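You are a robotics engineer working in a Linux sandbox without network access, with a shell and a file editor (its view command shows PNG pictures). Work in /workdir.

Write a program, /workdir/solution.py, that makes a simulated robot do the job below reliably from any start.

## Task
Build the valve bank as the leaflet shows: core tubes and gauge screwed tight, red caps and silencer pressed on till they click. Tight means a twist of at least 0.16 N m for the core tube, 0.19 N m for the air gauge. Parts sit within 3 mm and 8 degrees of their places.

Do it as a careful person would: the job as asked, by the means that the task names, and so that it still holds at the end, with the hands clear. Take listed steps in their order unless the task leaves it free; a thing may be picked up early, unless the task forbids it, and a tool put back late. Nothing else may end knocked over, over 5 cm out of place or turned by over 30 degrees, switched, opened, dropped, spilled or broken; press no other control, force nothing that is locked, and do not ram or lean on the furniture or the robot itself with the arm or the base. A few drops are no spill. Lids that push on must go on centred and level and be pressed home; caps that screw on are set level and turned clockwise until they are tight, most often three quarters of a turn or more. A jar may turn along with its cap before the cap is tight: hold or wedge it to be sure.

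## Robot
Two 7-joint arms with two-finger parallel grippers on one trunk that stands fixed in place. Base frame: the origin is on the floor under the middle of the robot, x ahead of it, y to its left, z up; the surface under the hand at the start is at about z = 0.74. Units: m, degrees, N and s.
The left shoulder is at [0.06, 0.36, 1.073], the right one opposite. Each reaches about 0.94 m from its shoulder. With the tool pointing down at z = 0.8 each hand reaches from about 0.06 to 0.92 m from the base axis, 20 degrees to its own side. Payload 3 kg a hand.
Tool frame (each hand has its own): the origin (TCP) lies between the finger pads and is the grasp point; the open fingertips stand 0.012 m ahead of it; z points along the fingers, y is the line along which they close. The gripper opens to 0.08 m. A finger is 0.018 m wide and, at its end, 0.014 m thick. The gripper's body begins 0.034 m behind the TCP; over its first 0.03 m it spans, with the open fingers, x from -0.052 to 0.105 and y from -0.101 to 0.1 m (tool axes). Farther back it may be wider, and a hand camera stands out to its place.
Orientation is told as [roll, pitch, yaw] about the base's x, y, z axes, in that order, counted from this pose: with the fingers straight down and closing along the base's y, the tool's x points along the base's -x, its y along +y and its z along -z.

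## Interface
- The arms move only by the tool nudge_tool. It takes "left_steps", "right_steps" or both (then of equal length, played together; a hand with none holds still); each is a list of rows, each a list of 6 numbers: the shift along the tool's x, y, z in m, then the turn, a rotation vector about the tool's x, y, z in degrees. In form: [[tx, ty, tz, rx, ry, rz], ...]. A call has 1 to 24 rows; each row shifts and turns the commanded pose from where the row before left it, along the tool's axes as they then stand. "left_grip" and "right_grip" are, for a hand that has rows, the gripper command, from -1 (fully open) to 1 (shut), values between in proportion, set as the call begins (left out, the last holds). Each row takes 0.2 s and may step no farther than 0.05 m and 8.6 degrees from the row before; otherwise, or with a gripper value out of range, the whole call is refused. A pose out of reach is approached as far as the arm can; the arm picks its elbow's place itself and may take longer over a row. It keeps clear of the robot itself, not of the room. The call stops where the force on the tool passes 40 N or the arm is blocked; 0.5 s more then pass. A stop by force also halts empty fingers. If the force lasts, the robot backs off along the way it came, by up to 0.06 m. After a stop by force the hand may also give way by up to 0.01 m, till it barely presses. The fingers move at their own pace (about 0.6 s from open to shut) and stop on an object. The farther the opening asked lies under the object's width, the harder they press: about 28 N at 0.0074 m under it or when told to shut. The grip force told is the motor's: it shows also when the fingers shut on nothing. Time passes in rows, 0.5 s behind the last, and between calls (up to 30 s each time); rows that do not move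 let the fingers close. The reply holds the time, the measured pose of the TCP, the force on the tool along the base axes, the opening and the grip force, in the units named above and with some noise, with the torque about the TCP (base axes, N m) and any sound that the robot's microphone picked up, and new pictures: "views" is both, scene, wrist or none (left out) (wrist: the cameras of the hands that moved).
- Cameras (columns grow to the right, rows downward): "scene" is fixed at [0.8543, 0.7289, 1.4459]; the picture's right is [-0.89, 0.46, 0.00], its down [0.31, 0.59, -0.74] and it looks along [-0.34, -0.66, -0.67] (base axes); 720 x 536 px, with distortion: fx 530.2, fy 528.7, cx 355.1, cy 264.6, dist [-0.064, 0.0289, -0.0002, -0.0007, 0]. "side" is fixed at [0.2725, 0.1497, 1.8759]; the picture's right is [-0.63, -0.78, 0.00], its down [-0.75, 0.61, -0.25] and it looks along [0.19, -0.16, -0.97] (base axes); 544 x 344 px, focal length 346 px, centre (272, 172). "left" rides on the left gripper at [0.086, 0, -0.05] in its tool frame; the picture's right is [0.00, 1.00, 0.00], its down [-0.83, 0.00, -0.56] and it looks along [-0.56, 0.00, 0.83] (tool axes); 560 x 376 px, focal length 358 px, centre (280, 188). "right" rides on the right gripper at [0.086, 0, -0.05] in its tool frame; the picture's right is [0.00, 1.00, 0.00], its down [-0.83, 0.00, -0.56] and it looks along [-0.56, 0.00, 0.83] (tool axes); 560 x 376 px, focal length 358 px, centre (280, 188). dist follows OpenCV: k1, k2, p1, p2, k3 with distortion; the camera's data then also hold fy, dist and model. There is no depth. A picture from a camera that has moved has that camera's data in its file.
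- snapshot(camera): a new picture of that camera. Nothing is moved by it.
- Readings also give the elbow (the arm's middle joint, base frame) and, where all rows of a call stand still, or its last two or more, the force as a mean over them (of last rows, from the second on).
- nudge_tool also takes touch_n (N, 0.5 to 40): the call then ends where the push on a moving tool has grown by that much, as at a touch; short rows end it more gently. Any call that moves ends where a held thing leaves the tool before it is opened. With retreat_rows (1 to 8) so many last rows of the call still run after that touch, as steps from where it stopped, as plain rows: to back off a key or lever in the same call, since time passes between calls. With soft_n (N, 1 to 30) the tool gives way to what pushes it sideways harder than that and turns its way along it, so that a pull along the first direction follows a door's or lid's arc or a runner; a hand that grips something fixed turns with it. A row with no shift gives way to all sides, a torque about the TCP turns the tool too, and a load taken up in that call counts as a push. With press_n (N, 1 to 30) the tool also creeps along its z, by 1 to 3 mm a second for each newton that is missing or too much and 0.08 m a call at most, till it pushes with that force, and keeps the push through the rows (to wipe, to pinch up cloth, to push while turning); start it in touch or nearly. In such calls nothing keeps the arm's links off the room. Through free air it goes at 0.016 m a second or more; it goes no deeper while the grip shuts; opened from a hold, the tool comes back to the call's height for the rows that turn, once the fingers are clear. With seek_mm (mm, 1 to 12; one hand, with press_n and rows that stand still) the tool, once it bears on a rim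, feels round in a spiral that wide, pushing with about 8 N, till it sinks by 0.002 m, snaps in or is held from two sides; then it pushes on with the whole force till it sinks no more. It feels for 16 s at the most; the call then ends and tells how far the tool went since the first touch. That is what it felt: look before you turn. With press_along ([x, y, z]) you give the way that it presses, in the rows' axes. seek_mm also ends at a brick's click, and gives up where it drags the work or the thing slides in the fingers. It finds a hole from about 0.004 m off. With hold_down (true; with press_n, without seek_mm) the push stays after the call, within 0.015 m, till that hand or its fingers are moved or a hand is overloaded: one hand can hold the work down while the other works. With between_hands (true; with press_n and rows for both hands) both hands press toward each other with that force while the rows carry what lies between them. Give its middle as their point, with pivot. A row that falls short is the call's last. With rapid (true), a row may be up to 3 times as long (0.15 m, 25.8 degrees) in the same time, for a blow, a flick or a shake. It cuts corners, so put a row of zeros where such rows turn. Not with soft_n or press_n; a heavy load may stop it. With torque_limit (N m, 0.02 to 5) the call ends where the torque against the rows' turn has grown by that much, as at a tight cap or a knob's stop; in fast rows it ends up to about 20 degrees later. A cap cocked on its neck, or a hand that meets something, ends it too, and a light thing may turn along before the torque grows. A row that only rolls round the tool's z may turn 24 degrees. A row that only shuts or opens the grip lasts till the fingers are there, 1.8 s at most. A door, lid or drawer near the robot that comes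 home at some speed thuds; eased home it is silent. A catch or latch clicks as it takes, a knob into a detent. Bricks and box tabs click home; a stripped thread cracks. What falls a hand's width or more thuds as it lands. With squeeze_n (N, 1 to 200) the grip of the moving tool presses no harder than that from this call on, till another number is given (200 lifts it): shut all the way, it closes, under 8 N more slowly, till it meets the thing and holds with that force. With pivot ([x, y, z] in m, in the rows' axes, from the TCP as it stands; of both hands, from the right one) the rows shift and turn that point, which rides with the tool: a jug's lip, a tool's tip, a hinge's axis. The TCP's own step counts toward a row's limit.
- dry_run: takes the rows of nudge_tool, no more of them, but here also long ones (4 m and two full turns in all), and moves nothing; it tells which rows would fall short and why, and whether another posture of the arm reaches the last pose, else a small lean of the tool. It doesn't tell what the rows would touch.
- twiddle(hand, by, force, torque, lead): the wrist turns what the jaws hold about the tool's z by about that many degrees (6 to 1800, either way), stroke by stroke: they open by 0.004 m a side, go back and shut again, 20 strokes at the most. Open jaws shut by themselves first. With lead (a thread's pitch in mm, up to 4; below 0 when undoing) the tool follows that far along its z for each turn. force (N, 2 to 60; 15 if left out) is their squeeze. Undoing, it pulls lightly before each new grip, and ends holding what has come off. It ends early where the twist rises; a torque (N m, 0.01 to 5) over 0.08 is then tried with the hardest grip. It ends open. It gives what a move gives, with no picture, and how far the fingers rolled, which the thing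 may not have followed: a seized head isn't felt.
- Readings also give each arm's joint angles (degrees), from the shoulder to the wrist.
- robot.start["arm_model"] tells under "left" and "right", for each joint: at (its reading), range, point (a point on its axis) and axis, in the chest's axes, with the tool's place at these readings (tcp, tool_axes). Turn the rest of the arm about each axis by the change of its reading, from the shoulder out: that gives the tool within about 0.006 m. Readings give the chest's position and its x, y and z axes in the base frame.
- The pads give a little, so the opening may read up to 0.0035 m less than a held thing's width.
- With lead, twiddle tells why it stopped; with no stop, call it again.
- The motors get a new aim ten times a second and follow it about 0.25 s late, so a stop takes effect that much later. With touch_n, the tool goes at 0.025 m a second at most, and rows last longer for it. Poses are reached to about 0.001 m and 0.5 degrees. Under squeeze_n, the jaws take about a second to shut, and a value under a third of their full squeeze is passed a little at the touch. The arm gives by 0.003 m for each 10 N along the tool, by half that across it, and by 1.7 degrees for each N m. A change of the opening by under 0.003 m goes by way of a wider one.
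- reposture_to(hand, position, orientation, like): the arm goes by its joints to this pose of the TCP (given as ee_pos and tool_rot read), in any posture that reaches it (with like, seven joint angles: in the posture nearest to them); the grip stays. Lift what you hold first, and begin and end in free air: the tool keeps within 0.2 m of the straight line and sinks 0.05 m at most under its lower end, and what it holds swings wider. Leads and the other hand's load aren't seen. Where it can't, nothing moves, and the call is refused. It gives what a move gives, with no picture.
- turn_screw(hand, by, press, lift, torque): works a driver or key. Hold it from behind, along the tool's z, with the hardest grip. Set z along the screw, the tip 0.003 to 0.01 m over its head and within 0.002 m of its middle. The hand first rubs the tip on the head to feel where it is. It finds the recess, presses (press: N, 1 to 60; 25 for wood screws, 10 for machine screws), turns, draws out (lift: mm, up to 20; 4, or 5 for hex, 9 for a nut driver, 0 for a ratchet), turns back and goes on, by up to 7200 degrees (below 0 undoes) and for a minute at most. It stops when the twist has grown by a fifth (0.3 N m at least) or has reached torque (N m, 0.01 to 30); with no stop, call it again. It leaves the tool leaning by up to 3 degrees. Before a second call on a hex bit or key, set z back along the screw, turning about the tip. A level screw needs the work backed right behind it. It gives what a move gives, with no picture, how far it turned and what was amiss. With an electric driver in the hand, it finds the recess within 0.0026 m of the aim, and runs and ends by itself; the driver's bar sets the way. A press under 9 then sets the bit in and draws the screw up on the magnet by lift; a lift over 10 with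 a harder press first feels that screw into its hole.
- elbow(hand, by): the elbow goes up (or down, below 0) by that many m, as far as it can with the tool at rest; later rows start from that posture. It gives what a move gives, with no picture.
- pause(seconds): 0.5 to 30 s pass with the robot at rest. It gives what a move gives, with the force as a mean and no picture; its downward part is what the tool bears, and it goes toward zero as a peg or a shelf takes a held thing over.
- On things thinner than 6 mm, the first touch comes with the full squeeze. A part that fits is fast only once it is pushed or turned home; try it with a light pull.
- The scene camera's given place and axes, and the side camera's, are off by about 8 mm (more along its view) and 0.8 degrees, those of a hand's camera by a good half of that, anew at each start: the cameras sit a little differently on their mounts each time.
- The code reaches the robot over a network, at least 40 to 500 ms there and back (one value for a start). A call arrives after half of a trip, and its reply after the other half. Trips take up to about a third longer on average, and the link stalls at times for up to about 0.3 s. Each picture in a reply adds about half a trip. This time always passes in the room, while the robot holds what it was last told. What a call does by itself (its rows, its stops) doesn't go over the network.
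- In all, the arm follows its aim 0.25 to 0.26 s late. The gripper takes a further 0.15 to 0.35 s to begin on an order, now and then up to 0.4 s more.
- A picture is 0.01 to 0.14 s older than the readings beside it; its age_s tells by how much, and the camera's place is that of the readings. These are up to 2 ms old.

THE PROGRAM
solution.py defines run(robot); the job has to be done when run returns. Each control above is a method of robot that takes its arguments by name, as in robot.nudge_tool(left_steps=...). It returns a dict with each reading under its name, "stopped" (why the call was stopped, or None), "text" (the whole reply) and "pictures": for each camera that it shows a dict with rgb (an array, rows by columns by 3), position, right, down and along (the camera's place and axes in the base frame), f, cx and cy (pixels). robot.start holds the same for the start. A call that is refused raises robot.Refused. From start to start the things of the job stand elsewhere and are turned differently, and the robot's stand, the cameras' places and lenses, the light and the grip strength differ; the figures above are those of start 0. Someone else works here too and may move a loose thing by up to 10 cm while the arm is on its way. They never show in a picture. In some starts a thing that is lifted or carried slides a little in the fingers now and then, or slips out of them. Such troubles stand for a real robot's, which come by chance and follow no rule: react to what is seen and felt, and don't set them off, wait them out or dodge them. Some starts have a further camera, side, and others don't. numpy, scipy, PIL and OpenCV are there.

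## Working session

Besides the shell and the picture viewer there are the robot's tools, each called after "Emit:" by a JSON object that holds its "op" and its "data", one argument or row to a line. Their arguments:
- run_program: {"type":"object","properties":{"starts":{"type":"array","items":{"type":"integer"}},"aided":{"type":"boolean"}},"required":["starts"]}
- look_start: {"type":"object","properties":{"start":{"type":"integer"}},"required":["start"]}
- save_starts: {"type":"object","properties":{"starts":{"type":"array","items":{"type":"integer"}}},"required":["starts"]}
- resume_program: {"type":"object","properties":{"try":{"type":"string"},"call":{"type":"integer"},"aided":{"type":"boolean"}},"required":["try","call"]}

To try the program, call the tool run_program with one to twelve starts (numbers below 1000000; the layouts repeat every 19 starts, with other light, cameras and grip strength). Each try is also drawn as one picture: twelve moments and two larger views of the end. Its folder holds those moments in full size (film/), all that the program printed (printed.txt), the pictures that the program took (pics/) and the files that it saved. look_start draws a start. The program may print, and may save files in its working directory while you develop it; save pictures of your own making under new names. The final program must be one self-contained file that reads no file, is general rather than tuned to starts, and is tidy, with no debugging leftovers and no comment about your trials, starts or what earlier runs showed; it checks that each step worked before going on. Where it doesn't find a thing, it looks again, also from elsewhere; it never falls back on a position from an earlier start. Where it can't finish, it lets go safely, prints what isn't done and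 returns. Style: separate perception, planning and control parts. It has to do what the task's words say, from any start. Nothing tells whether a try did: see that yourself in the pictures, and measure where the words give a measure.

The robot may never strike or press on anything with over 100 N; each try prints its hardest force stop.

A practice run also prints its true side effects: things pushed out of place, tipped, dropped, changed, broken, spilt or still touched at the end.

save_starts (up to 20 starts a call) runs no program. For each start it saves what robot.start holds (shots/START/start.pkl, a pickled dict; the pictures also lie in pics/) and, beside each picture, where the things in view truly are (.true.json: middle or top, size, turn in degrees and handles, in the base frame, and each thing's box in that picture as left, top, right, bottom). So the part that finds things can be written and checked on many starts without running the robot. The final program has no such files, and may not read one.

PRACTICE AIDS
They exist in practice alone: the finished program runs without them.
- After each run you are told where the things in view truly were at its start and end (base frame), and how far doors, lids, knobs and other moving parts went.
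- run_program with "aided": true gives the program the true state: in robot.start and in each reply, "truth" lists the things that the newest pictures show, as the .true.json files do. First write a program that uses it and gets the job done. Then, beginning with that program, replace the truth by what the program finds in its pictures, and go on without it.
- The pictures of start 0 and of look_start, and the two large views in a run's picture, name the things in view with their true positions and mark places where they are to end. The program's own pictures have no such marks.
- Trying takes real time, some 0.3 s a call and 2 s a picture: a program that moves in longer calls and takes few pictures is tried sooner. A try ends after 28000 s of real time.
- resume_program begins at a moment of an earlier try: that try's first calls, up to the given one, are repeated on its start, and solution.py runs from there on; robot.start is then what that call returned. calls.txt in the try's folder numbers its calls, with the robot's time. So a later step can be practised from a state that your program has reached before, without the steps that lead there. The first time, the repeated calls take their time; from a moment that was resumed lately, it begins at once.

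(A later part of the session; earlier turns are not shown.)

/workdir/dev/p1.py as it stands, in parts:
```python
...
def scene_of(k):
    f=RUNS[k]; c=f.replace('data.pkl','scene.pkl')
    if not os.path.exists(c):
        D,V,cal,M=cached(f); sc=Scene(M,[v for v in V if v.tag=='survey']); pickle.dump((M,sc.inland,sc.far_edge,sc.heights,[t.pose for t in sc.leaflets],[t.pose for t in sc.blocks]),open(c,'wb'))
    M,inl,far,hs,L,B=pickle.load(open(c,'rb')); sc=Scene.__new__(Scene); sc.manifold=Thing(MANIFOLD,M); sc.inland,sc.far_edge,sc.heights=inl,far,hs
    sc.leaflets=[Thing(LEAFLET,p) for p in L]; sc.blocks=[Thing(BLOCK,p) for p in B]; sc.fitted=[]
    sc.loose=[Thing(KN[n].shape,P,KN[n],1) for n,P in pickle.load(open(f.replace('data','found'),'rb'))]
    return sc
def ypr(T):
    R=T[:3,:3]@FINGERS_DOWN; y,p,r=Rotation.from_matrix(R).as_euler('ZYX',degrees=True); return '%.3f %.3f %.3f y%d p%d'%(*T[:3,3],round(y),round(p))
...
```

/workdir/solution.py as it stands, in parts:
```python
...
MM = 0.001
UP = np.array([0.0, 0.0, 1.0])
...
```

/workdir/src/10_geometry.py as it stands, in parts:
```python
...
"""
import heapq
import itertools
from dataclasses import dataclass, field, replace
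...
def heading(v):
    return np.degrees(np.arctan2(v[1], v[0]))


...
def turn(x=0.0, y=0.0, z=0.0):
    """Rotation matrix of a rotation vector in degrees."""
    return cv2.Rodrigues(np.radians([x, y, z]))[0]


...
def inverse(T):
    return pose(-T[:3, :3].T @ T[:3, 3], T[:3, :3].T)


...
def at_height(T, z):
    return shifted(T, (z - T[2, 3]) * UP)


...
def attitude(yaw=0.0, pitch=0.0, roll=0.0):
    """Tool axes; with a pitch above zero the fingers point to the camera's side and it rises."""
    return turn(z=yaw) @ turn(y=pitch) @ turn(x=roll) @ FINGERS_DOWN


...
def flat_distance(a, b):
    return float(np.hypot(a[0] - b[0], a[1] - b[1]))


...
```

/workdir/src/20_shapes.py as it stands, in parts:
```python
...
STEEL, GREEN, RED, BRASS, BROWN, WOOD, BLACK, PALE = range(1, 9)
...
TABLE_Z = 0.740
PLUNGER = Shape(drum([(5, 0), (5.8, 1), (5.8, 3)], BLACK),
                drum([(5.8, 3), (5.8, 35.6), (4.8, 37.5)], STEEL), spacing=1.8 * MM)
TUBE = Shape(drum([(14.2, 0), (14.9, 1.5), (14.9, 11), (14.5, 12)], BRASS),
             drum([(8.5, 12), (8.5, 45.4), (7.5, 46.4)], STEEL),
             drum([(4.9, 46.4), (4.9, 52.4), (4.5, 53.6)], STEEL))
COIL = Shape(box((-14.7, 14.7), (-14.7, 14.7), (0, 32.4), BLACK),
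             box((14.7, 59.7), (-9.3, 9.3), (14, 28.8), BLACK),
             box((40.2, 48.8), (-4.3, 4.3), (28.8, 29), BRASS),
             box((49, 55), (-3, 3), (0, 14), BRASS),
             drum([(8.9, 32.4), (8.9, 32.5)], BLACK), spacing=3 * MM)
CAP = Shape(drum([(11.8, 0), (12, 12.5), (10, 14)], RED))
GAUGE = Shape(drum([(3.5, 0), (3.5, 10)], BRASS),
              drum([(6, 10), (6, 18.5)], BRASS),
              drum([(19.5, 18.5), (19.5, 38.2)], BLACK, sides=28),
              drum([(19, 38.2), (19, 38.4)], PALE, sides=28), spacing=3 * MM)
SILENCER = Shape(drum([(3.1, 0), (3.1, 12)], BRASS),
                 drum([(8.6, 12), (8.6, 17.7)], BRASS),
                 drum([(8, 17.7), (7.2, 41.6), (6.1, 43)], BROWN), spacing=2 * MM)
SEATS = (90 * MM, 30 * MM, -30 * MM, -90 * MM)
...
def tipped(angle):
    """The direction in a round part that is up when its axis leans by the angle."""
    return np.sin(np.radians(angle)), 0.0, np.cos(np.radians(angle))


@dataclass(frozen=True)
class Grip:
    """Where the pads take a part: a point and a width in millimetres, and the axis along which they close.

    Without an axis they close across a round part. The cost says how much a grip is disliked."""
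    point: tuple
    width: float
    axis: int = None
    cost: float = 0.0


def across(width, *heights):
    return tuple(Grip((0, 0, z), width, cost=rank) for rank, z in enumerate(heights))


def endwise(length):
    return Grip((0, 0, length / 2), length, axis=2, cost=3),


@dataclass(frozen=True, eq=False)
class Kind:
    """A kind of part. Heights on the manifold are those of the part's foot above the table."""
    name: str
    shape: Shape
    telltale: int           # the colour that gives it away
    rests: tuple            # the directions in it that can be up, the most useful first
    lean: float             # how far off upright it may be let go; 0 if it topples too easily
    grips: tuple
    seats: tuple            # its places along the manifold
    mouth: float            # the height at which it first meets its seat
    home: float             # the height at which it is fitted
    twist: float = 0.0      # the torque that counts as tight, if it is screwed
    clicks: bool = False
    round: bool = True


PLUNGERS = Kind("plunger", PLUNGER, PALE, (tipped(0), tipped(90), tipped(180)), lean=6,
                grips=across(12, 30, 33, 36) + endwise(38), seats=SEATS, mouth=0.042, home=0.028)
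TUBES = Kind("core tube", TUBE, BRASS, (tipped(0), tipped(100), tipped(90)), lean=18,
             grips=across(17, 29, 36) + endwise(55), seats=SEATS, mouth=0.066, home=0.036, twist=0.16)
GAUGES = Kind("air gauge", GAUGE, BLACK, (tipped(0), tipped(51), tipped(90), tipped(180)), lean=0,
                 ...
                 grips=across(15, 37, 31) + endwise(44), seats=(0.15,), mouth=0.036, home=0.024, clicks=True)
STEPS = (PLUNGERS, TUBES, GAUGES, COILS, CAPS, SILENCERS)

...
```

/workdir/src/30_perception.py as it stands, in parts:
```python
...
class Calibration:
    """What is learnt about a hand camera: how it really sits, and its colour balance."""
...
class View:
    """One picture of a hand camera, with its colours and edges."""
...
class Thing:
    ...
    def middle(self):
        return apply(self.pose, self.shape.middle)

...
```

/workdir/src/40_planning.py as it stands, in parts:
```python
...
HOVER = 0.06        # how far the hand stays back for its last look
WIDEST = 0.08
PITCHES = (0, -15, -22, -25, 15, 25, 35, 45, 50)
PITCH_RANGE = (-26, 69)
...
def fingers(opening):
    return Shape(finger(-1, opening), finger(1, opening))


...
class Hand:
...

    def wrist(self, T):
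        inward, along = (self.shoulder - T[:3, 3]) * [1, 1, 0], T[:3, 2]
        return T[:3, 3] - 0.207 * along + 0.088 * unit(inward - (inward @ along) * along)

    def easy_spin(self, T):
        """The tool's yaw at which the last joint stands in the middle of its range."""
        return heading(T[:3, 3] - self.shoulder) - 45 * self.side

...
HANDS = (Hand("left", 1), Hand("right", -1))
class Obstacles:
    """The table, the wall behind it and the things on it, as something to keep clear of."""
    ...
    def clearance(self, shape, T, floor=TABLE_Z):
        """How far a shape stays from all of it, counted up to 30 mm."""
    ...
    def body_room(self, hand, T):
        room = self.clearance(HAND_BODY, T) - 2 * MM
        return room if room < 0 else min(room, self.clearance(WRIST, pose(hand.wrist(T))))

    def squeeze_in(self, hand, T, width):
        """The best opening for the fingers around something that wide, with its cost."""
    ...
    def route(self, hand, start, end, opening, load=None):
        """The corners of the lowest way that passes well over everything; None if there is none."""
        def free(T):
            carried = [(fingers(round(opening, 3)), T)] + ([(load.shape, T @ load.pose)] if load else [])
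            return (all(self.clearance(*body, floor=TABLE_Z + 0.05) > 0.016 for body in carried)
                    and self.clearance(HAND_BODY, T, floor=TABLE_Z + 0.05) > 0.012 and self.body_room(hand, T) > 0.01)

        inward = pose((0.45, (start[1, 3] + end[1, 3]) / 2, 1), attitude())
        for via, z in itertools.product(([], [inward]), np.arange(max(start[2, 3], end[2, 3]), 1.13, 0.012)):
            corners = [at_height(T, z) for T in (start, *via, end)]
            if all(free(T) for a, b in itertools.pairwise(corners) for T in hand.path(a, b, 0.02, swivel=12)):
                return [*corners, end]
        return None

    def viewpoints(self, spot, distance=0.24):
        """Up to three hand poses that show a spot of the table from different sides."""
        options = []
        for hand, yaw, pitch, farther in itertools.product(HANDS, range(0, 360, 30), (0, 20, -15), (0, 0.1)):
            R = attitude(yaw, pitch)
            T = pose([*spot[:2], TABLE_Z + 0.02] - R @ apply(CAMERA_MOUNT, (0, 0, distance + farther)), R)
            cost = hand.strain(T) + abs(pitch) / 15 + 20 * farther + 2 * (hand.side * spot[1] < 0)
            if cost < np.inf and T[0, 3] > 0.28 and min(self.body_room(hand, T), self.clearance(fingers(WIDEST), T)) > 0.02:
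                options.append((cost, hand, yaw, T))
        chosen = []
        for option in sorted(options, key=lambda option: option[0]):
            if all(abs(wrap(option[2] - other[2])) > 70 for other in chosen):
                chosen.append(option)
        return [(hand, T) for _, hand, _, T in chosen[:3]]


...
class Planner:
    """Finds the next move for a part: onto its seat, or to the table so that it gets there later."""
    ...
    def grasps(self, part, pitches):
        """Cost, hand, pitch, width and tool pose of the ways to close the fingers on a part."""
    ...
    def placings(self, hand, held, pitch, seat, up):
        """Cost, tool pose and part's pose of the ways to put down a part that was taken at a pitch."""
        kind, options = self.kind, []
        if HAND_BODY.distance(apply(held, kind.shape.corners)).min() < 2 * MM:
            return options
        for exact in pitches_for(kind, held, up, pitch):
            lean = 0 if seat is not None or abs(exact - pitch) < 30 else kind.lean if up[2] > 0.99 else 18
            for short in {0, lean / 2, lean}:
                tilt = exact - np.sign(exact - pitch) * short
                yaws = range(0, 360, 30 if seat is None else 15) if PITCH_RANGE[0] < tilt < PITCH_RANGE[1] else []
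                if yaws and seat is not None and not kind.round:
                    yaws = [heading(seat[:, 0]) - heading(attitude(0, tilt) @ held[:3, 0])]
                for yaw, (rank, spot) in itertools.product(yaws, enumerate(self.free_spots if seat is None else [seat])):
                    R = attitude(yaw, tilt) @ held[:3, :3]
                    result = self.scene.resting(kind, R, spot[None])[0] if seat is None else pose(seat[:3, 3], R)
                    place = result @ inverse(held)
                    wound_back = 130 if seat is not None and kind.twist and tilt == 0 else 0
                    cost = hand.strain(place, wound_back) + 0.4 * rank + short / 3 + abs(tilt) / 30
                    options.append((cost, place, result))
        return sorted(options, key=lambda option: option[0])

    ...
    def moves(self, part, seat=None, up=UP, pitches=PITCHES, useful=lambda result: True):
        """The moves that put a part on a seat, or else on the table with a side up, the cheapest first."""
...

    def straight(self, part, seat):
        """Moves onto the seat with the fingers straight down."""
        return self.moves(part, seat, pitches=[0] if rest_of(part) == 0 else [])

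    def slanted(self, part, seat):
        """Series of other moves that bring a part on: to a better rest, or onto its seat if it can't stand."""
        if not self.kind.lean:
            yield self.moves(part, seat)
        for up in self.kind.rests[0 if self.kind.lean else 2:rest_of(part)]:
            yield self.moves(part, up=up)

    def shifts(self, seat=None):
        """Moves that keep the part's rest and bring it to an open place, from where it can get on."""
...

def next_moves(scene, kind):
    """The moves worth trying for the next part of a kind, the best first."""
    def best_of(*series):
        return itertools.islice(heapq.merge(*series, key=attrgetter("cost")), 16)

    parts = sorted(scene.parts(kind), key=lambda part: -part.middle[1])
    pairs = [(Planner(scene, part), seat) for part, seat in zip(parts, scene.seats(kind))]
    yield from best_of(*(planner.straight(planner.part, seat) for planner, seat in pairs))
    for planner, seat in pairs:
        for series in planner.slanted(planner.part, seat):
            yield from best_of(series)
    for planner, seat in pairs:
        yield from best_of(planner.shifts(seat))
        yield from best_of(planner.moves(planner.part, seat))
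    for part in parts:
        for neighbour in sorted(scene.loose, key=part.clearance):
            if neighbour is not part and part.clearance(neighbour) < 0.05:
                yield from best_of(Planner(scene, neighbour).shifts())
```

```bash
cd /workdir; python - <<'EOF'
import re
p='src/20_shapes.py'; s=open(p).read()
a=s.index('@dataclass(frozen=True, eq=False)\nclass Kind'); b=s.index('STEPS = (')
s=s[:a]+'''@dataclass(frozen=True)
class Thread:
    """How far a part turns till it is home, the torque that counts as tight, and the width of its nut.

    A nut lies at the foot; the fingertips get at it when the palm is down on the part."""
    angle: float
    tight: float
    nut: float = None


@dataclass(frozen=True, eq=False)
class Kind:
    """A kind of part. Heights on the manifold are those of the part's foot above the table."""
    name: str
    shape: Shape
    telltale: int           # the colour that gives it away
    rests: tuple            # the directions in it that can be up, the most useful first
    lean: float             # how far off upright it may be let go; 0 if it topples too easily
    grips: tuple
    seats: tuple            # its places along the manifold
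    mouth: float            # the height at which it first meets its seat
    home: float             # the height at which it is fitted
    travel: float = 0.0     # the last of the way, which it goes by being screwed or pressed
    thread: Thread = None
    clicks: bool = False
    round: bool = True


PLUNGERS = Kind("plunger", PLUNGER, PALE, (tipped(0), tipped(90), tipped(180)), lean=6,
                grips=across(12, 30, 33, 36) + endwise(38), seats=SEATS, mouth=0.042, home=0.028)
TUBES = Kind("core tube", TUBE, BRASS, (tipped(0), tipped(100), tipped(90)), lean=18,
             grips=across(17, 29, 36) + endwise(55), seats=SEATS, mouth=0.066, home=0.036, travel=0.003,
             thread=Thread(1080, 0.16, nut=0.03))
GAUGES = Kind("air gauge", GAUGE, BLACK, (tipped(0), tipped(51), tipped(90), tipped(180)), lean=0,
              grips=across(41, 28, 33) + endwise(39), seats=(-0.15,), mouth=0.036, home=0.029, travel=0.003,
              thread=Thread(1440, 0.19))
COILS = Kind("coil", COIL, BLACK, ((0, 0, 1), (1, 0, 0), (0, 1, 0), (0, -1, 0), (0, 0, -1)), lean=12,
             grips=(*(Grip((0, 0, z), 30, axis=1, cost=rank) for rank, z in enumerate((19, 25, 30))),
                    Grip((22.5, 0, 23), 75, axis=0, cost=6), *endwise(33)),
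             seats=SEATS, mouth=0.091, home=0.048, round=False)
CAPS = Kind("cap", CAP, RED, (tipped(0), tipped(90), tipped(180)), lean=18,
            grips=across(24, 7.5, 11) + endwise(14), seats=SEATS, mouth=0.091, home=0.083, travel=0.002, clicks=True)
SILENCERS = Kind("silencer", SILENCER, BROWN, (tipped(0), tipped(93), tipped(180)), lean=0,
                 grips=across(15, 37, 31) + endwise(44), seats=(0.15,), mouth=0.036, home=0.024, travel=0.003,
                 clicks=True)
'''+s[b:]
open(p,'w').write(s)

p='src/40_planning.py'; s=open(p).read()
s=s.replace('''            wound_back = 130 if seat is not None and kind.twist and tilt == 0 else 0''','''            wound_back = STROKE if seat is not None and kind.thread and tilt == 0 else 0''')
s=s.replace('''WIDEST = 0.08
''','''PALM = 0.034        # from the TCP back to the gripper's body
WIDEST = 0.08
STROKE = 130        # how far the last joint is turned from its middle, either way
''')
s=s.replace('''        for via, z in itertools.product(([], [inward]), np.arange(max(start[2, 3], end[2, 3]), 1.13, 0.012)):
            corners = [at_height(T, z) for T in (start, *via, end)]
''','''        for via, z in itertools.product(([], [inward]), np.arange(min(start[2, 3], end[2, 3]), 1.13, 0.012)):
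            corners = [at_height(T, max(z, T[2, 3])) for T in (start, *via, end)]
''')
s=s.replace('''        inward = pose((0.45, (start[1, 3] + end[1, 3]) / 2, 1), attitude())
''','''        inward = pose((0.45, (start[1, 3] + end[1, 3]) / 2, TABLE_Z), attitude())
''')
s=s.replace('''    def viewpoints(self''','''    def stroke(self, hand, position, opening):
        """The first and last yaw of the longest clockwise turn that the upright hand is free to make."""
        def free(yaw):
            T = pose(position, attitude(yaw))
            return min(self.body_room(hand, T), self.clearance(fingers(round(opening, 3)), T) - 1 * MM) > 0

        yaws = hand.easy_spin(pose(position)) + np.arange(STROKE, -STROKE - 1, -5)
        longest = max((list(run) for clear, run in itertools.groupby(yaws, free) if clear), key=len, default=[0, 0])
        return longest[0], longest[-1]

    def viewpoints(self''')
open(p,'w').write(s)
EOF
cat > src/50_control.py <<'EOF'


# ======================================================================================
# Control
# ======================================================================================

STILL = [0.0] * 6
MOST_ROWS = 24
SHUT = 0.0
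FULL_SQUEEZE = 200
LEAD = 1 * MM


class Trouble(Exception):
    """A step has not worked out."""


def difference(a, b):
    """The shift and the turn that lead from one pose to another, along the first one's axes."""
    step = inverse(a) @ b
    return step[:3, 3], Rotation.from_matrix(step[:3, :3]).as_rotvec(degrees=True)


def close(a, b, distance, angle):
    shift, twist = difference(a, b)
    return np.linalg.norm(shift) < distance and np.linalg.norm(twist) < angle


class Rig:
    """The robot, its newest reply and the number of clicks that it has heard."""

    def __init__(self, robot):
        self.robot, self.reply, self.clicks = robot, robot.start, 0

    def ask(self, tool, **arguments):
        try:
            return getattr(self.robot, tool)(**arguments)
        except self.robot.Refused as refusal:
            raise Trouble(f"the robot refused a call: {refusal}") from refusal

    def nudge(self, **arguments):
        self.reply = self.ask("nudge_tool", **arguments)
        self.clicks += "snap" in self.reply["text"]
        return self.reply["stopped"]


class Arm:
    """Moves one arm by poses in the base frame.

    The goal is the pose that it is held at; the load is the part that it holds, in the tool's frame."""

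    def __init__(self, rig, hand):
        self.rig, self.hand, self.name = rig, hand, hand.name
        self.calibration = Calibration()
        self.goal, self.load = self.pose, None

    def reading(self, name):
        return np.array(self.rig.reply[f"{self.name}_{name}"])

    @property
    def pose(self):
        roll, pitch, yaw = self.reading("tool_rot")
        return pose(self.reading("ee_pos"), attitude(yaw, pitch, roll))

    @property
    def gap(self):
        return float(self.reading("finger_gap"))

    def rows_through(self, corners, stride, swivel=7.5):
        rows = []
        for start, end in itertools.pairwise([self.goal, *corners]):
            if not close(start, end, 0.01 * MM, 0.01):
                path = self.hand.path(start, end, stride, swivel)
                rows += [np.concatenate(difference(a, b)).tolist() for a, b in itertools.pairwise(path)] + [STILL]
        return rows or [STILL]

    def play(self, rows, opening=None, **options):
        """Plays rows and returns why they ended early, or None."""
        if opening is not None:
            options[f"{self.name}_grip"] = float(np.clip(1 - 2 * opening / WIDEST, -1, 1))
        for first in range(0, len(rows), MOST_ROWS):
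            batch = rows[first:first + MOST_ROWS]
            stop = self.rig.nudge(**{f"{self.name}_steps": batch}, **options)
            for row in batch:
                self.goal = self.goal @ pose(row[:3], turn(*row[3:]))
            if not stop and "out of reach" in self.rig.reply["text"]:
                stop = "the pose is out of reach"
            if stop or "press_n" in options or not close(self.goal, self.pose, 2 * MM, 2):
                self.goal = self.pose
            if stop:
                return stop
        return None

    def reaches(self, corners):
        rows = [row for row in self.rows_through(corners, stride=1.0, swivel=60) if row is not STILL]
        return not rows or "short by" not in self.rig.ask("dry_run", **{f"{self.name}_steps": rows})["text"]

    def move(self, *corners, stride=0.04, **options):
        stop = self.play(self.rows_through(corners, stride), **options)
        if stop:
            raise Trouble(f"the {self.name} arm was held up: {stop}")

    def settle(self, target, tolerance=0.35 * MM):
        """Goes to a pose and works off the error that friction in the joints leaves."""
        for _ in range(5):
            self.move(target, stride=0.015)
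            miss, twist = difference(target, self.pose)
            if np.linalg.norm(miss * [1, 1, 0.5]) < tolerance and np.linalg.norm(twist) < 0.6:
                return
            self.goal = target @ pose(0.6 * miss, turn(*0.6 * twist))

    def feel(self, target, force, stride=2 * MM):
        """Goes slowly toward a pose and tells whether it met something on the way."""
        return bool(self.play(self.rows_through([target], stride)[:-1] or [STILL], touch_n=force))

    def push(self, force, rows=(STILL,) * 3, **options):
        """Presses straight down."""
        return self.play(list(rows), press_n=force, press_along=(-self.goal[2, :3]).tolist(), **options)

    def roll(self, angle, pace=24, lead=0.0, **options):
        """Turns clockwise about the fingers, as seen from behind, and returns why it ended early, or None."""
        count = max(1, int(np.ceil(abs(angle) / pace)))
        return self.play([[0.0, 0.0, lead * angle / 360 / count, 0.0, 0.0, angle / count]] * count, **options)

    def grip(self, opening, squeeze=FULL_SQUEEZE):
        self.play([STILL], opening, squeeze_n=squeeze)

    def look(self):
        """A picture of the hand's camera, taken at rest."""
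        self.play([STILL], views="wrist")
        return View(self.rig.reply["pictures"][self.name], self.reading("ee_pos"), self.gap, self.calibration)
EOF
cat > dev/p2.py <<'EOF'
exec(open('/workdir/dev/p1.py').read().split("if __name__")[0])
sc=scene_of(0); sc.loose=[]
for k in (PLUNGERS,TUBES): sc.fitted+=[Thing(k.shape,s,k) for s in sc.seats(k)]
for h in HANDS:
  for t in sc.fitted[4:]:
    ob=Obstacles(sc,t); P=t.pose[:3,3]
    print(h.name,P.round(3),'easy',round(h.easy_spin(t.pose)),[np.round(ob.stroke(h,P+z*UP,o)) for z,o in((0.035,0.029),(0.0212,0.040),(0.0212,0.038))])
  P=sc.seats(GAUGES)[0][:3,3]; ob=Obstacles(sc)
  print('gauge',[np.round(ob.stroke(h,P+z*UP,o)) for z,o in((0.034,0.05),(0.034,0.053),(0.037,0.05),(0.037,0.053))])
EOF
python dev/p2.py
```

```text
left [0.568 0.07  0.776] easy -75 [array([  55., -205.]), array([ -50., -130.]), array([ -50., -130.])]
left [0.568 0.01  0.776] easy -80 [array([  50., -210.]), array([ -55., -130.]), array([ -55., -130.])]
left [ 0.568 -0.05   0.776] easy -84 [array([  46., -214.]), array([ -54., -129.]), array([ -54., -129.])]
left [ 0.568 -0.11   0.776] easy -88 [array([  42., -218.]), array([ -48., -133.]), array([ -48., -133.])]
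gauge [array([  39., -221.]), array([ -16., -161.]), array([  39., -221.]), array([ -16., -186.])]
right [0.568 0.07  0.776] easy 85 [array([215., -45.]), array([135.,  45.]), array([135.,  45.])]
right [0.568 0.01  0.776] easy 81 [array([211., -49.]), array([126.,  51.]), array([126.,  51.])]
right [ 0.568 -0.05   0.776] easy 76 [array([206., -54.]), array([126.,  51.]), array([126.,  51.])]
right [ 0.568 -0.11   0.776] easy 71 [array([201., -59.]), array([126.,  51.]), array([126.,  51.])]
gauge [array([195., -65.]), array([160.,  15.]), array([195., -65.]), array([165.,  15.])]
```

```bash
cd /workdir; python - <<'EOF'
p='src/10_geometry.py'; s=open(p).read()
s=s.replace("import heapq\n","import copy\nimport heapq\n")
open(p,'w').write(s)

p='src/40_planning.py'; s=open(p).read()
s=s.replace('''    def wrist(self, T):''','''    def outlooks(self):
        """Poses from which its camera covers its half of the table."""
        stations = ((0.33, 0.47, 0), (0.33, 0.15, 0), (0.48, 0.0, 0), (0.63, 0.15, 0), (0.66, 0.33, 50),
                    (0.66, 0.5, 0), (0.52, 0.42, -100))
        return [pose((x, y * self.side, 1.0), attitude(yaw * self.side)) for x, y, yaw in stations]

    def tour(self, manifold):
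        """Poses from which its camera sees the collars from many sides."""
        stations = ((0.0, 0.19, 0, 0), (0.0, 0.16, -90, 0), (0.0, 0.18, -160, 0), (0.06, 0.21, -90, -12),
                    (0.02, 0.17, 50, 0), (0.045, 0.14, 0, 20), (0.06, 0.125, 0, 0))
        return [pose(manifold[:3, 3] + (0, y * self.side, z), attitude(yaw * self.side, pitch))
                for y, z, yaw, pitch in stations]

    def wrist(self, T):''')
s=s.replace('''    def straight(self, part, seat):''','''    def hindrance(self):
        """The cost of the easiest way to take the part at all."""
        best = 50.0
        for cost, hand, _, width, pick in sorted(self.grasps(self.part, PITCHES), key=lambda grasp: grasp[0]):
            if cost < best:
                best = min(best, cost + self.obstacles.squeeze_in(hand, pick, width)[0])
        return best

    def straight(self, part, seat):''')
a=s.index('def next_moves')
s=s[:a]+'''def best_of(*series):
    return itertools.islice(heapq.merge(*series, key=attrgetter("cost")), 16)


def unblocking_moves(scene, part):
    for neighbour in sorted(scene.loose, key=part.clearance):
        if neighbour is not part and part.clearance(neighbour) < 0.05:
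            yield from best_of(Planner(scene, neighbour).shifts())


def clearing_moves(scene, kind):
    """Moves that take away the parts of later steps that this step would hem in."""
    before, after = copy.copy(scene), copy.copy(scene)
    before.loose = after.loose = []
    after.fitted = scene.fitted + [Thing(kind.shape, seat, kind) for seat in scene.seats(kind)]
    for part in itertools.chain(*map(scene.parts, STEPS[STEPS.index(kind) + 1:])):
        hindrance = Planner(after, part).hindrance()
        if hindrance > 7 and hindrance > Planner(before, part).hindrance() + 5:
            yield from best_of(Planner(scene, part).shifts())
            yield from unblocking_moves(scene, part)


def next_moves(scene, kind):
    """The moves worth trying for the next part of a kind, the best first."""
    yield from clearing_moves(scene, kind)
    parts = sorted(scene.parts(kind), key=lambda part: -part.middle[1])
    pairs = [(Planner(scene, part), seat) for part, seat in zip(parts, scene.seats(kind))]
    yield from best_of(*(planner.straight(planner.part, seat) for planner, seat in pairs))
    for planner, seat in pairs:
        for series in planner.slanted(planner.part, seat):
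            yield from best_of(series)
    for planner, seat in pairs:
        yield from best_of(planner.shifts(seat))
        yield from best_of(planner.moves(planner.part, seat))
    for part in parts:
        yield from unblocking_moves(scene, part)
'''
open(p,'w').write(s)
EOF
(timeout 570 python dev/p1.py 4 0 1 2 > view/p1a.txt 2>&1 &  timeout 570 python dev/p1.py 3 5 6 8 > view/p1b.txt 2>&1; wait); cut -c1-200 view/p1a.txt view/p1b.txt
```

```text
start29
   plunger 0 left 0.614 0.513 0.776 y-30 p0 0.028 -> 0.668 0.120 0.804 y-60 p0 0.028 True c-6.0 t8.7 (3, np.float64(1.05)) (3, np.float64(0.85))
   plunger 0 left 0.798 0.086 0.776 y-70 p0 0.028 -> 0.668 0.060 0.804 y-75 p0 0.028 True c-0.5 t8.8 (3, np.float64(0.86)) (3, np.float64(0.86))
   plunger 0 right 0.874 -0.233 0.776 y20 p-15 0.028 -> 0.429 -0.001 0.776 y60 p-15 0.028 False c4.7 t8.8 (3, np.float64(1.05)) (3, np.float64(0.85))
   plunger 0 left 0.430 0.000 0.776 y-90 p0 0.028 -> 0.668 0.000 0.804 y-75 p0 0.028 True c0.1 t11.5 (3, np.float64(0.86)) (3, np.float64(0.85))
   plunger 0 right 0.855 -0.404 0.776 y10 p-15 0.028 -> 0.429 -0.001 0.776 y60 p-15 0.028 False c3.7 t16.3 (3, np.float64(0.83)) (3, np.float64(0.85))
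   plunger 0 right 0.430 0.000 0.776 y90 p0 0.028 -> 0.668 -0.060 0.804 y75 p0 0.028 True c0.0 t9.1 (3, np.float64(0.83)) (3, np.float64(0.85))
   core tube 0 right 0.660 -0.370 0.775 y40 p0 0.033 -> 0.668 -0.060 0.811 y-165 p0 0.033 True c-6.0 t6.9 (3, np.float64(0.86)) (3, np.float64(0.85))
   core tube 0 right 0.676 -0.251 0.775 y60 p0 0.033 -> 0.668 0.000 0.811 y-150 p0 0.033 True c-6.0 t6.1 (3, np.float64(0.87)) (3, np.float64(0.88))
   core tube 0 left 0.737 0.568 0.775 y-30 p0 0.033 -> 0.668 0.120 0.811 y60 p0 0.033 True c-5.8 t5.3 (3, np.float64(0.86)) (3, np.float64(0.85))
   core tube 0 left 0.816 0.254 0.775 y-50 p0 0.033 -> 0.668 0.060 0.811 y60 p0 0.033 True c0.3 t6.2 (3, np.float64(0.87)) (3, np.float64(0.87))
   air gauge 2 right 0.437 -0.108 0.765 y-9 p-25 0.057 -> 0.669 -0.125 0.805 y-75 p65 0.057 True c8.0 t12.9 (3, np.float64(0.87)) (3, np.float64(0.85))
   coil 0 left 0.784 0.462 0.765 y-107 p0 0.046 -> 0.668 0.120 0.813 y0 p0 0.046 True c-3.2 t5.4 (3, np.float64(0.87)) (3, np.float64(0.84))
   coil 0 right 0.792 -0.128 0.776 y106 p0 0.046 -> 0.668 0.000 0.824 y0 p0 0.046 True c3.6 t5.2 (3, np.float64(0.88)) (3, np.float64(0.86))
  STUCK coil [array([ 0.791, -0.004,  0.756])] 10
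start19
   plunger 0 left 0.544 0.445 0.776 y-40 p0 0.028 -> 0.568 0.070 0.804 y-75 p0 0.028 True c-6.0 t16.3 (3, np.float64(1.05)) (3, np.float64(0.85))
   plunger 0 right 0.477 -0.382 0.776 y30 p0 0.028 -> 0.568 -0.110 0.804 y75 p0 0.028 True c-6.0 t10.8 (3, np.float64(1.05)) (3, np.float64(0.85))
   plunger 0 right 0.457 -0.181 0.776 y70 p0 0.028 -> 0.568 -0.050 0.804 y75 p0 0.028 True c-5.1 t7.2 (3, np.float64(0.86)) (3, np.float64(0.85))
   plunger 0 left 0.451 0.152 0.776 y-50 p0 0.028 -> 0.568 0.010 0.804 y-75 p0 0.028 True c-4.5 t9.4 (3, np.float64(0.86)) (3, np.float64(0.85))
   core tube 0 left 0.672 0.435 0.775 y-40 p0 0.033 -> 0.568 0.070 0.811 y60 p0 0.033 True c-5.6 t8.7 (3, np.float64(0.86)) (3, np.float64(0.85))
   core tube 0 right 0.711 -0.169 0.775 y50 p0 0.033 -> 0.568 -0.050 0.811 y-150 p0 0.033 True c-2.3 t6.7 (3, np.float64(0.86)) (3, np.float64(0.85))
   core tube 0 right 0.403 0.150 0.775 y100 p0 0.033 -> 0.568 0.010 0.811 y-150 p0 0.033 True c-0.4 t7.4 (3, np.float64(0.87)) (3, np.float64(0.85))
   core tube 0 right 0.801 -0.415 0.775 y40 p0 0.033 -> 0.568 -0.110 0.811 y-165 p0 0.033 True c1.5 t9.3 (3, np.float64(0.87)) (3, np.float64(0.85))
   air gauge 0 right 0.625 -0.168 0.782 y150 p0 0.057 -> 0.568 -0.170 0.803 y-150 p0 0.057 True c-3.0 t15.4 (3, np.float64(0.87)) (3, np.float64(0.85))
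   coil 0 left 0.427 0.088 0.765 y-57 p0 0.046 -> 0.568 0.070 0.813 y0 p0 0.046 True c-2.9 t8.3 (3, np.float64(0.87)) (3, np.float64(0.87))
   coil 0 right 0.420 -0.066 0.765 y13 p0 0.046 -> 0.568 -0.110 0.813 y0 p0 0.039 True c-1.3 t7.8 (3, np.float64(0.88)) (3, np.float64(0.87))
  moves 18 time 128
start21
   plunger 0 left 0.475 0.003 0.776 y-90 p0 0.028 -> 0.568 0.070 0.804 y-75 p0 0.028 True c-6.0 t10.5 (3, np.float64(1.05)) (3, np.float64(0.85))
   plunger 0 left 0.500 -0.034 0.776 y-50 p0 0.028 -> 0.568 -0.050 0.804 y-90 p0 0.028 True c-5.9 t20.2 (3, np.float64(0.86)) (3, np.float64(0.85))
   plunger 0 right 0.596 -0.198 0.784 y130 p0 0.028 -> 0.568 -0.110 0.804 y75 p0 0.028 True c-5.5 t13.8 (3, np.float64(1.05)) (3, np.float64(0.84))
   plunger 0 left 0.461 -0.034 0.776 y-70 p0 0.028 -> 0.568 0.010 0.804 y-75 p0 0.028 True c-5.4 t8.5 (3, np.float64(0.86)) (3, np.float64(0.85))
   core tube 0 left 0.666 0.382 0.775 y-40 p0 0.033 -> 0.568 0.010 0.811 y45 p0 0.033 True c-6.0 t6.7 (3, np.float64(0.86)) (3, np.float64(0.85))
   core tube 0 left 0.698 0.489 0.775 y-30 p0 0.033 -> 0.568 0.070 0.811 y60 p0 0.033 True c-3.5 t6.9 (3, np.float64(0.87)) (3, np.float64(0.85))
   core tube 0 right 0.352 -0.364 0.775 y40 p0 0.033 -> 0.568 -0.050 0.811 y-150 p0 0.033 True c0.0 t8.0 (3, np.float64(0.86)) (3, np.float64(0.85))
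   core tube 0 right 0.756 -0.405 0.775 y40 p0 0.033 -> 0.568 -0.110 0.811 y-165 p0 0.033 True c0.0 t4.7 (3, np.float64(0.87)) (3, np.float64(0.85))
   air gauge 0 right 0.680 -0.501 0.774 y30 p0 0.057 -> 0.568 -0.170 0.803 y-150 p0 0.057 True c-4.9 t5.0 (3, np.float64(0.87)) (3, np.float64(0.86))
   coil 0 right 0.583 -0.524 0.765 y119 p0 0.046 -> 0.568 -0.110 0.813 y0 p0 0.039 True c-3.1 t4.8 (3, np.float64(0.86)) (3, np.float64(0.84))
   coil 0 left 0.442 0.316 0.765 y-117 p0 0.046 -> 0.568 0.070 0.813 y0 p0 0.039 True c-1.1 t5.4 (3, np.float64(0.87)) (3, np.float64(0.85))
   coil 0 right 0.700 -0.034 0.776 y103 p0 0.046 -> 0.568 -0.050 0.824 y180 p0 0.046 True c3.9 t4.9 (3, np.float64(0.87)) (3, np.float64(0.87))
  moves 18 time 116
start24
   plunger 0 right 0.476 -0.428 0.776 y40 p0 0.028 -> 0.568 -0.110 0.804 y75 p0 0.028 True c-6.0 t8.7 (3, np.float64(1.05)) (3, np.float64(0.85))
   plunger 0 left 0.496 0.197 0.776 y-80 p0 0.028 -> 0.568 0.070 0.804 y-75 p0 0.028 True c-6.0 t8.0 (3, np.float64(1.05)) (3, np.float64(0.85))
   plunger 0 right 0.441 -0.138 0.776 y80 p0 0.028 -> 0.568 -0.050 0.804 y75 p0 0.028 True c-3.6 t10.4 (3, np.float64(0.86)) (3, np.float64(0.85))
   plunger 0 left 0.529 0.105 0.784 y0 p0 0.028 -> 0.567 0.014 0.804 y-75 p0 0.028 True c-1.6 t10.7 (3, np.float64(0.86)) (3, np.float64(0.86))
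   core tube 0 right 0.619 -0.359 0.775 y50 p0 0.033 -> 0.568 -0.050 0.811 y-150 p0 0.033 True c-6.0 t4.5 (3, np.float64(0.86)) (3, np.float64(0.85))
   core tube 0 right 0.591 -0.486 0.775 y30 p0 0.033 -> 0.568 -0.110 0.811 y-165 p0 0.033 True c-6.0 t5.2 (3, np.float64(0.87)) (3, np.float64(0.85))
   core tube 0 left 0.433 0.270 0.775 y-60 p0 0.033 -> 0.568 0.010 0.811 y45 p0 0.033 True c-3.0 t4.5 (3, np.float64(0.86)) (3, np.float64(0.85))
   core tube 0 left 0.741 0.438 0.775 y-40 p0 0.033 -> 0.568 0.070 0.811 y60 p0 0.033 True c0.0 t4.0 (3, np.float64(0.87)) (3, np.float64(0.85))
   coil 0 left 0.633 0.473 0.765 y43 p0 0.046 -> 0.568 0.070 0.813 y0 p0 0.046 True c-4.9 t4.2 (3, np.float64(0.87)) (3, np.float64(0.84))
   coil 0 right 0.681 -0.307 0.765 y34 p0 0.046 -> 0.568 -0.050 0.813 y0 p0 0.039 True c-1.9 t5.0 (3, np.float64(0.87)) (3, np.float64(0.86))
  moves 18 time 85
start27
   plunger 0 right 0.484 0.110 0.776 y90 p0 0.028 -> 0.568 0.110 0.804 y90 p0 0.028 True c-6.0 t13.4 (3, np.float64(1.05)) (3, np.float64(0.85))
   plunger 0 left 0.456 0.057 0.776 y-80 p0 0.028 -> 0.568 0.050 0.804 y-75 p0 0.028 True c-5.0 t11.0 (3, np.float64(1.05)) (3, np.float64(0.85))
   plunger 0 left 0.687 0.280 0.776 y-50 p0 0.028 -> 0.568 0.170 0.804 y-60 p0 0.028 True c-4.3 t16.6 (3, np.float64(0.86)) (3, np.float64(0.86))
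   plunger 0 right 0.608 -0.040 0.790 y60 p0 0.028 -> 0.568 -0.010 0.810 y75 p0 0.028 True c-0.4 t23.9 (3, np.float64(0.86)) (3, np.float64(0.86))
   core tube 0 right 0.622 -0.297 0.775 y50 p0 0.033 -> 0.568 -0.010 0.811 y-150 p0 0.033 True c-6.0 t8.7 (3, np.float64(0.87)) (3, np.float64(0.85))
   core tube 0 right 0.474 -0.268 0.775 y40 p0 0.033 -> 0.568 0.050 0.811 y-150 p0 0.033 True c-6.0 t7.9 (3, np.float64(0.87)) (3, np.float64(0.88))
   core tube 0 left 0.456 0.378 0.775 y-40 p0 0.033 -> 0.568 0.170 0.811 y60 p0 0.033 True c-5.0 t7.9 (3, np.float64(0.86)) (3, np.float64(0.85))
   core tube 0 left 0.694 0.095 0.775 y-70 p0 0.033 -> 0.568 0.110 0.811 y60 p0 0.033 True c-3.8 t7.2 (3, np.float64(0.87)) (3, np.float64(0.85))
   air gauge 0 right 0.634 -0.426 0.774 y40 p0 0.057 -> 0.568 -0.070 0.803 y-150 p0 0.057 True c-6.0 t8.0 (3, np.float64(0.87)) (3, np.float64(0.86))
   coil 0 left 0.688 0.417 0.765 y-22 p0 0.046 -> 0.568 0.170 0.813 y0 p0 0.046 True c-2.0 t6.5 (3, np.float64(0.87)) (3, np.float64(0.84))
   coil 0 left 0.425 0.264 0.765 y-144 p0 0.046 -> 0.568 0.110 0.813 y0 p0 0.039 True c1.3 t5.4 (3, np.float64(0.87)) (3, np.float64(0.86))
   coil 0 right 0.363 -0.110 0.765 y3 p0 0.046 -> 0.568 0.050 0.813 y0 p0 0.039 True c2.2 t8.4 (3, np.float64(0.86)) (3, np.float64(0.86))
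   coil 0 right 0.820 -0.357 0.765 y-16 p0 0.046 -> 0.568 -0.010 0.813 y0 p0 0.039 True c4.6 t8.1 (3, np.float64(0.87)) (3, np.float64(0.84))
   cap 0 left 0.647 0.345 0.753 y-50 p0 0.04 -> 0.568 0.110 0.836 y-90 p0 0.04 True c-6.0 t4.7 (3, np.float64(0.87)) (3, np.float64(0.85))
   cap 0 left 0.443 0.005 0.753 y-90 p0 0.04 -> 0.568 -0.010 0.836 y-90 p0 0.04 True c-3.8 t4.8 (3, np.float64(0.9)) (3, np.float64(0.85))
   cap 0 right 0.716 0.028 0.753 y160 p0 0.04 -> 0.568 0.054 0.836 y90 p0 0.04 True c6.3 t4.8 (3, np.float64(0.87)) (3, np.float64(0.84))
  moves 18 time 161
start32
   plunger 0 right 0.665 -0.273 0.776 y50 p0 0.028 -> 0.618 -0.010 0.804 y75 p0 0.028 True c-6.0 t8.0 (3, np.float64(1.05)) (3, np.float64(0.85))
   plunger 0 left 0.524 0.498 0.776 y-30 p0 0.028 -> 0.618 0.170 0.804 y-60 p0 0.028 True c-6.0 t12.7 (3, np.float64(1.05)) (3, np.float64(0.85))
   plunger 0 left 0.763 0.041 0.776 y-70 p0 0.028 -> 0.618 0.050 0.804 y-75 p0 0.028 True c0.3 t10.8 (3, np.float64(0.86)) (3, np.float64(0.86))
   plunger 1 left 0.720 0.392 0.753 y-85 p0 0.028 -> 0.430 -0.011 0.753 y-90 p0 0.028 False c-5.7 t11.1 (3, np.float64(0.86)) (3, np.float64(0.84))
   plunger 1 right 0.430 -0.013 0.756 y90 p-22 0.028 -> 0.425 0.008 0.773 y120 p65 0.028 False c5.1 t9.6 (3, np.float64(0.86)) (3, np.float64(0.85))
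   plunger 0 left 0.430 0.000 0.776 y-90 p0 0.028 -> 0.618 0.110 0.804 y-75 p0 0.028 True c0.0 t8.3 (3, np.float64(0.83)) (3, np.float64(0.85))
   core tube 0 right 0.710 -0.265 0.775 y50 p0 0.033 -> 0.618 0.050 0.811 y-150 p0 0.033 True c-6.0 t5.3 (3, np.float64(0.83)) (3, np.float64(0.85))
   coil 0 right 0.671 -0.157 0.776 y56 p0 0.046 -> 0.618 0.050 0.824 y0 p0 0.046 True c-0.3 t4.7 (3, np.float64(0.87)) (3, np.float64(0.88))
  moves 20 time 103
start34
   plunger 0 left 0.505 -0.023 0.776 y-60 p0 0.028 -> 0.568 -0.040 0.804 y-90 p0 0.028 True c-5.9 t13.6 (3, np.float64(1.05)) (3, np.float64(0.85))
   plunger 0 left 0.705 0.153 0.776 y-70 p0 0.028 -> 0.568 0.020 0.804 y-75 p0 0.028 True c-2.9 t14.2 (3, np.float64(0.86)) (3, np.float64(0.86))
   plunger 0 right 0.537 -0.173 0.790 y70 p0 0.028 -> 0.568 -0.100 0.810 y75 p0 0.028 True c-0.4 t12.3 (3, np.float64(1.05)) (3, np.float64(0.85))
   plunger 0 right 0.763 -0.397 0.776 y40 p0 0.028 -> 0.568 -0.160 0.804 y60 p0 0.028 True c0.1 t7.2 (3, np.float64(0.87)) (3, np.float64(0.86))
   core tube 0 left 0.601 0.261 0.775 y-60 p0 0.033 -> 0.568 -0.040 0.811 y45 p0 0.033 True c-6.0 t10.2 (3, np.float64(0.86)) (3, np.float64(0.85))
   core tube 0 right 0.705 -0.361 0.775 y40 p0 0.033 -> 0.568 -0.160 0.811 y-165 p0 0.033 True c-2.9 t8.6 (3, np.float64(0.86)) (3, np.float64(0.85))
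   core tube 0 right 0.381 -0.315 0.775 y50 p0 0.033 -> 0.568 -0.100 0.811 y-165 p0 0.033 True c0.0 t5.7 (3, np.float64(0.87)) (3, np.float64(0.85))
   core tube 0 left 0.778 0.293 0.775 y-50 p0 0.033 -> 0.568 0.020 0.811 y45 p0 0.033 True c0.7 t5.7 (3, np.float64(0.87)) (3, np.float64(0.85))
  moves 18 time 107
start37
   plunger 0 left 0.652 0.025 0.776 y-70 p0 0.028 -> 0.568 -0.090 0.804 y-90 p0 0.028 True c-6.0 t6.3 (3, np.float64(1.05)) (3, np.float64(0.86))
   plunger 0 right 0.472 -0.387 0.776 y40 p0 0.028 -> 0.568 -0.150 0.804 y60 p0 0.028 True c-6.0 t5.8 (3, np.float64(1.05)) (3, np.float64(0.85))
   plunger 0 left 0.429 0.317 0.776 y-50 p0 0.028 -> 0.568 -0.030 0.804 y-75 p0 0.028 True c-2.6 t5.4 (3, np.float64(0.86)) (3, np.float64(0.85))
   plunger 0 right 0.810 -0.485 0.776 y40 p0 0.028 -> 0.568 -0.210 0.804 y60 p0 0.028 True c2.1 t5.8 (3, np.float64(0.86)) (3, np.float64(0.86))
   core tube 0 left 0.599 0.212 0.775 y-60 p0 0.033 -> 0.568 -0.030 0.811 y45 p0 0.033 True c-6.0 t4.4 (3, np.float64(0.86)) (3, np.float64(0.85))
   core tube 0 right 0.548 -0.576 0.775 y20 p0 0.033 -> 0.568 -0.210 0.811 y-165 p0 0.033 True c-6.0 t4.2 (3, np.float64(0.86)) (3, np.float64(0.85))
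   core tube 0 left 0.398 0.020 0.775 y-90 p0 0.033 -> 0.568 -0.090 0.811 y45 p0 0.033 True c0.0 t4.2 (3, np.float64(0.87)) (3, np.float64(0.85))
   core tube 0 right 0.892 -0.396 0.775 y10 p-22 0.033 -> 0.430 -0.002 0.775 y90 p-22 0.033 False c5.1 t5.1 (3, np.float64(0.87)) (3, np.float64(0.88))
   core tube 0 right 0.430 0.000 0.775 y90 p0 0.033 -> 0.568 -0.150 0.811 y-165 p0 0.033 True c-2.7 t4.3 (3, np.float64(0.83)) (3, np.float64(0.85))
   air gauge 0 right 0.543 -0.337 0.774 y80 p0 0.057 -> 0.568 -0.270 0.803 y150 p0 0.057 True c-5.8 t4.1 (3, np.float64(0.87)) (3, np.float64(0.86))
   coil 0 left 0.703 -0.080 0.769 y172 p0 0.08 -> 0.591 -0.090 0.817 y-90 p0 0.08 True c6.9 t2.8 (3, np.float64(0.87)) (3, np.float64(0.87))
   cap 2 right 0.834 -0.490 0.756 y0 p-22 0.04 -> 0.426 0.007 0.758 y120 p50 0.04 False c10.7 t7.0 (3, np.float64(0.9)) (3, np.float64(0.89))
   cap 1 right 0.431 -0.002 0.759 y120 p-22 0.04 -> 0.427 0.005 0.755 y120 p50 0.04 False c15.0 t5.7 (3, np.float64(0.83)) (3, np.float64(0.83))
  moves 21 time 86
```

```bash
cd /workdir; cat > dev/p3.py <<'EOF'
exec(open('/workdir/dev/p1.py').read().split("if __name__")[0])
sc=scene_of(4); part=[p for p in sc.parts(COILS) if flat_distance(p.middle,(0.792,-0.004))<0.01][0]
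print(part.pose[:3,3],heading(part.pose[:,0]),sc.manifold.pose[:3,3],sc.leaflets[0].pose[:3,3],heading(sc.leaflets[0].pose[:,0]))
print([(p.kind.name,p.middle.round(3)) for p in sc.loose if flat_distance(p.middle,part.middle)<0.15])
def rep(s,tag):
    P=Planner(s,part); L=[]
    for cost,hand,pitch,width,pick in P.grasps(part,PITCHES):
        c,o=P.obstacles.squeeze_in(hand,pick,width)
        if o: L.append((round(cost+c,1),hand.name,ypr(pick),o,round(P.obstacles.body_room(hand,pick),4)))
    print(tag,len(L),sorted(L)[:4])
rep(sc,'now'); s=copy.copy(sc); s.loose=[]; rep(s,'bare')
for k in STEPS[:3]:
    s.fitted=s.fitted+[Thing(k.shape,x,k) for x in s.seats(k)]; rep(s,k.name)
EOF
python dev/p3.py
```

```text
[0.78211021 0.01694092 0.74      ] -65.44107119829665 [0.66794577 0.03022682 0.74      ] [0.9067522  0.13329275 0.74      ] 0.6497844744531337
[('coil', array([ 0.791, -0.004,  0.756])), ('coil', array([ 0.785, -0.106,  0.756])), ('plunger', array([0.798, 0.086, 0.759]))]
now 0 []
bare 0 []
plunger 0 []
core tube 0 []
air gauge 0 []
```

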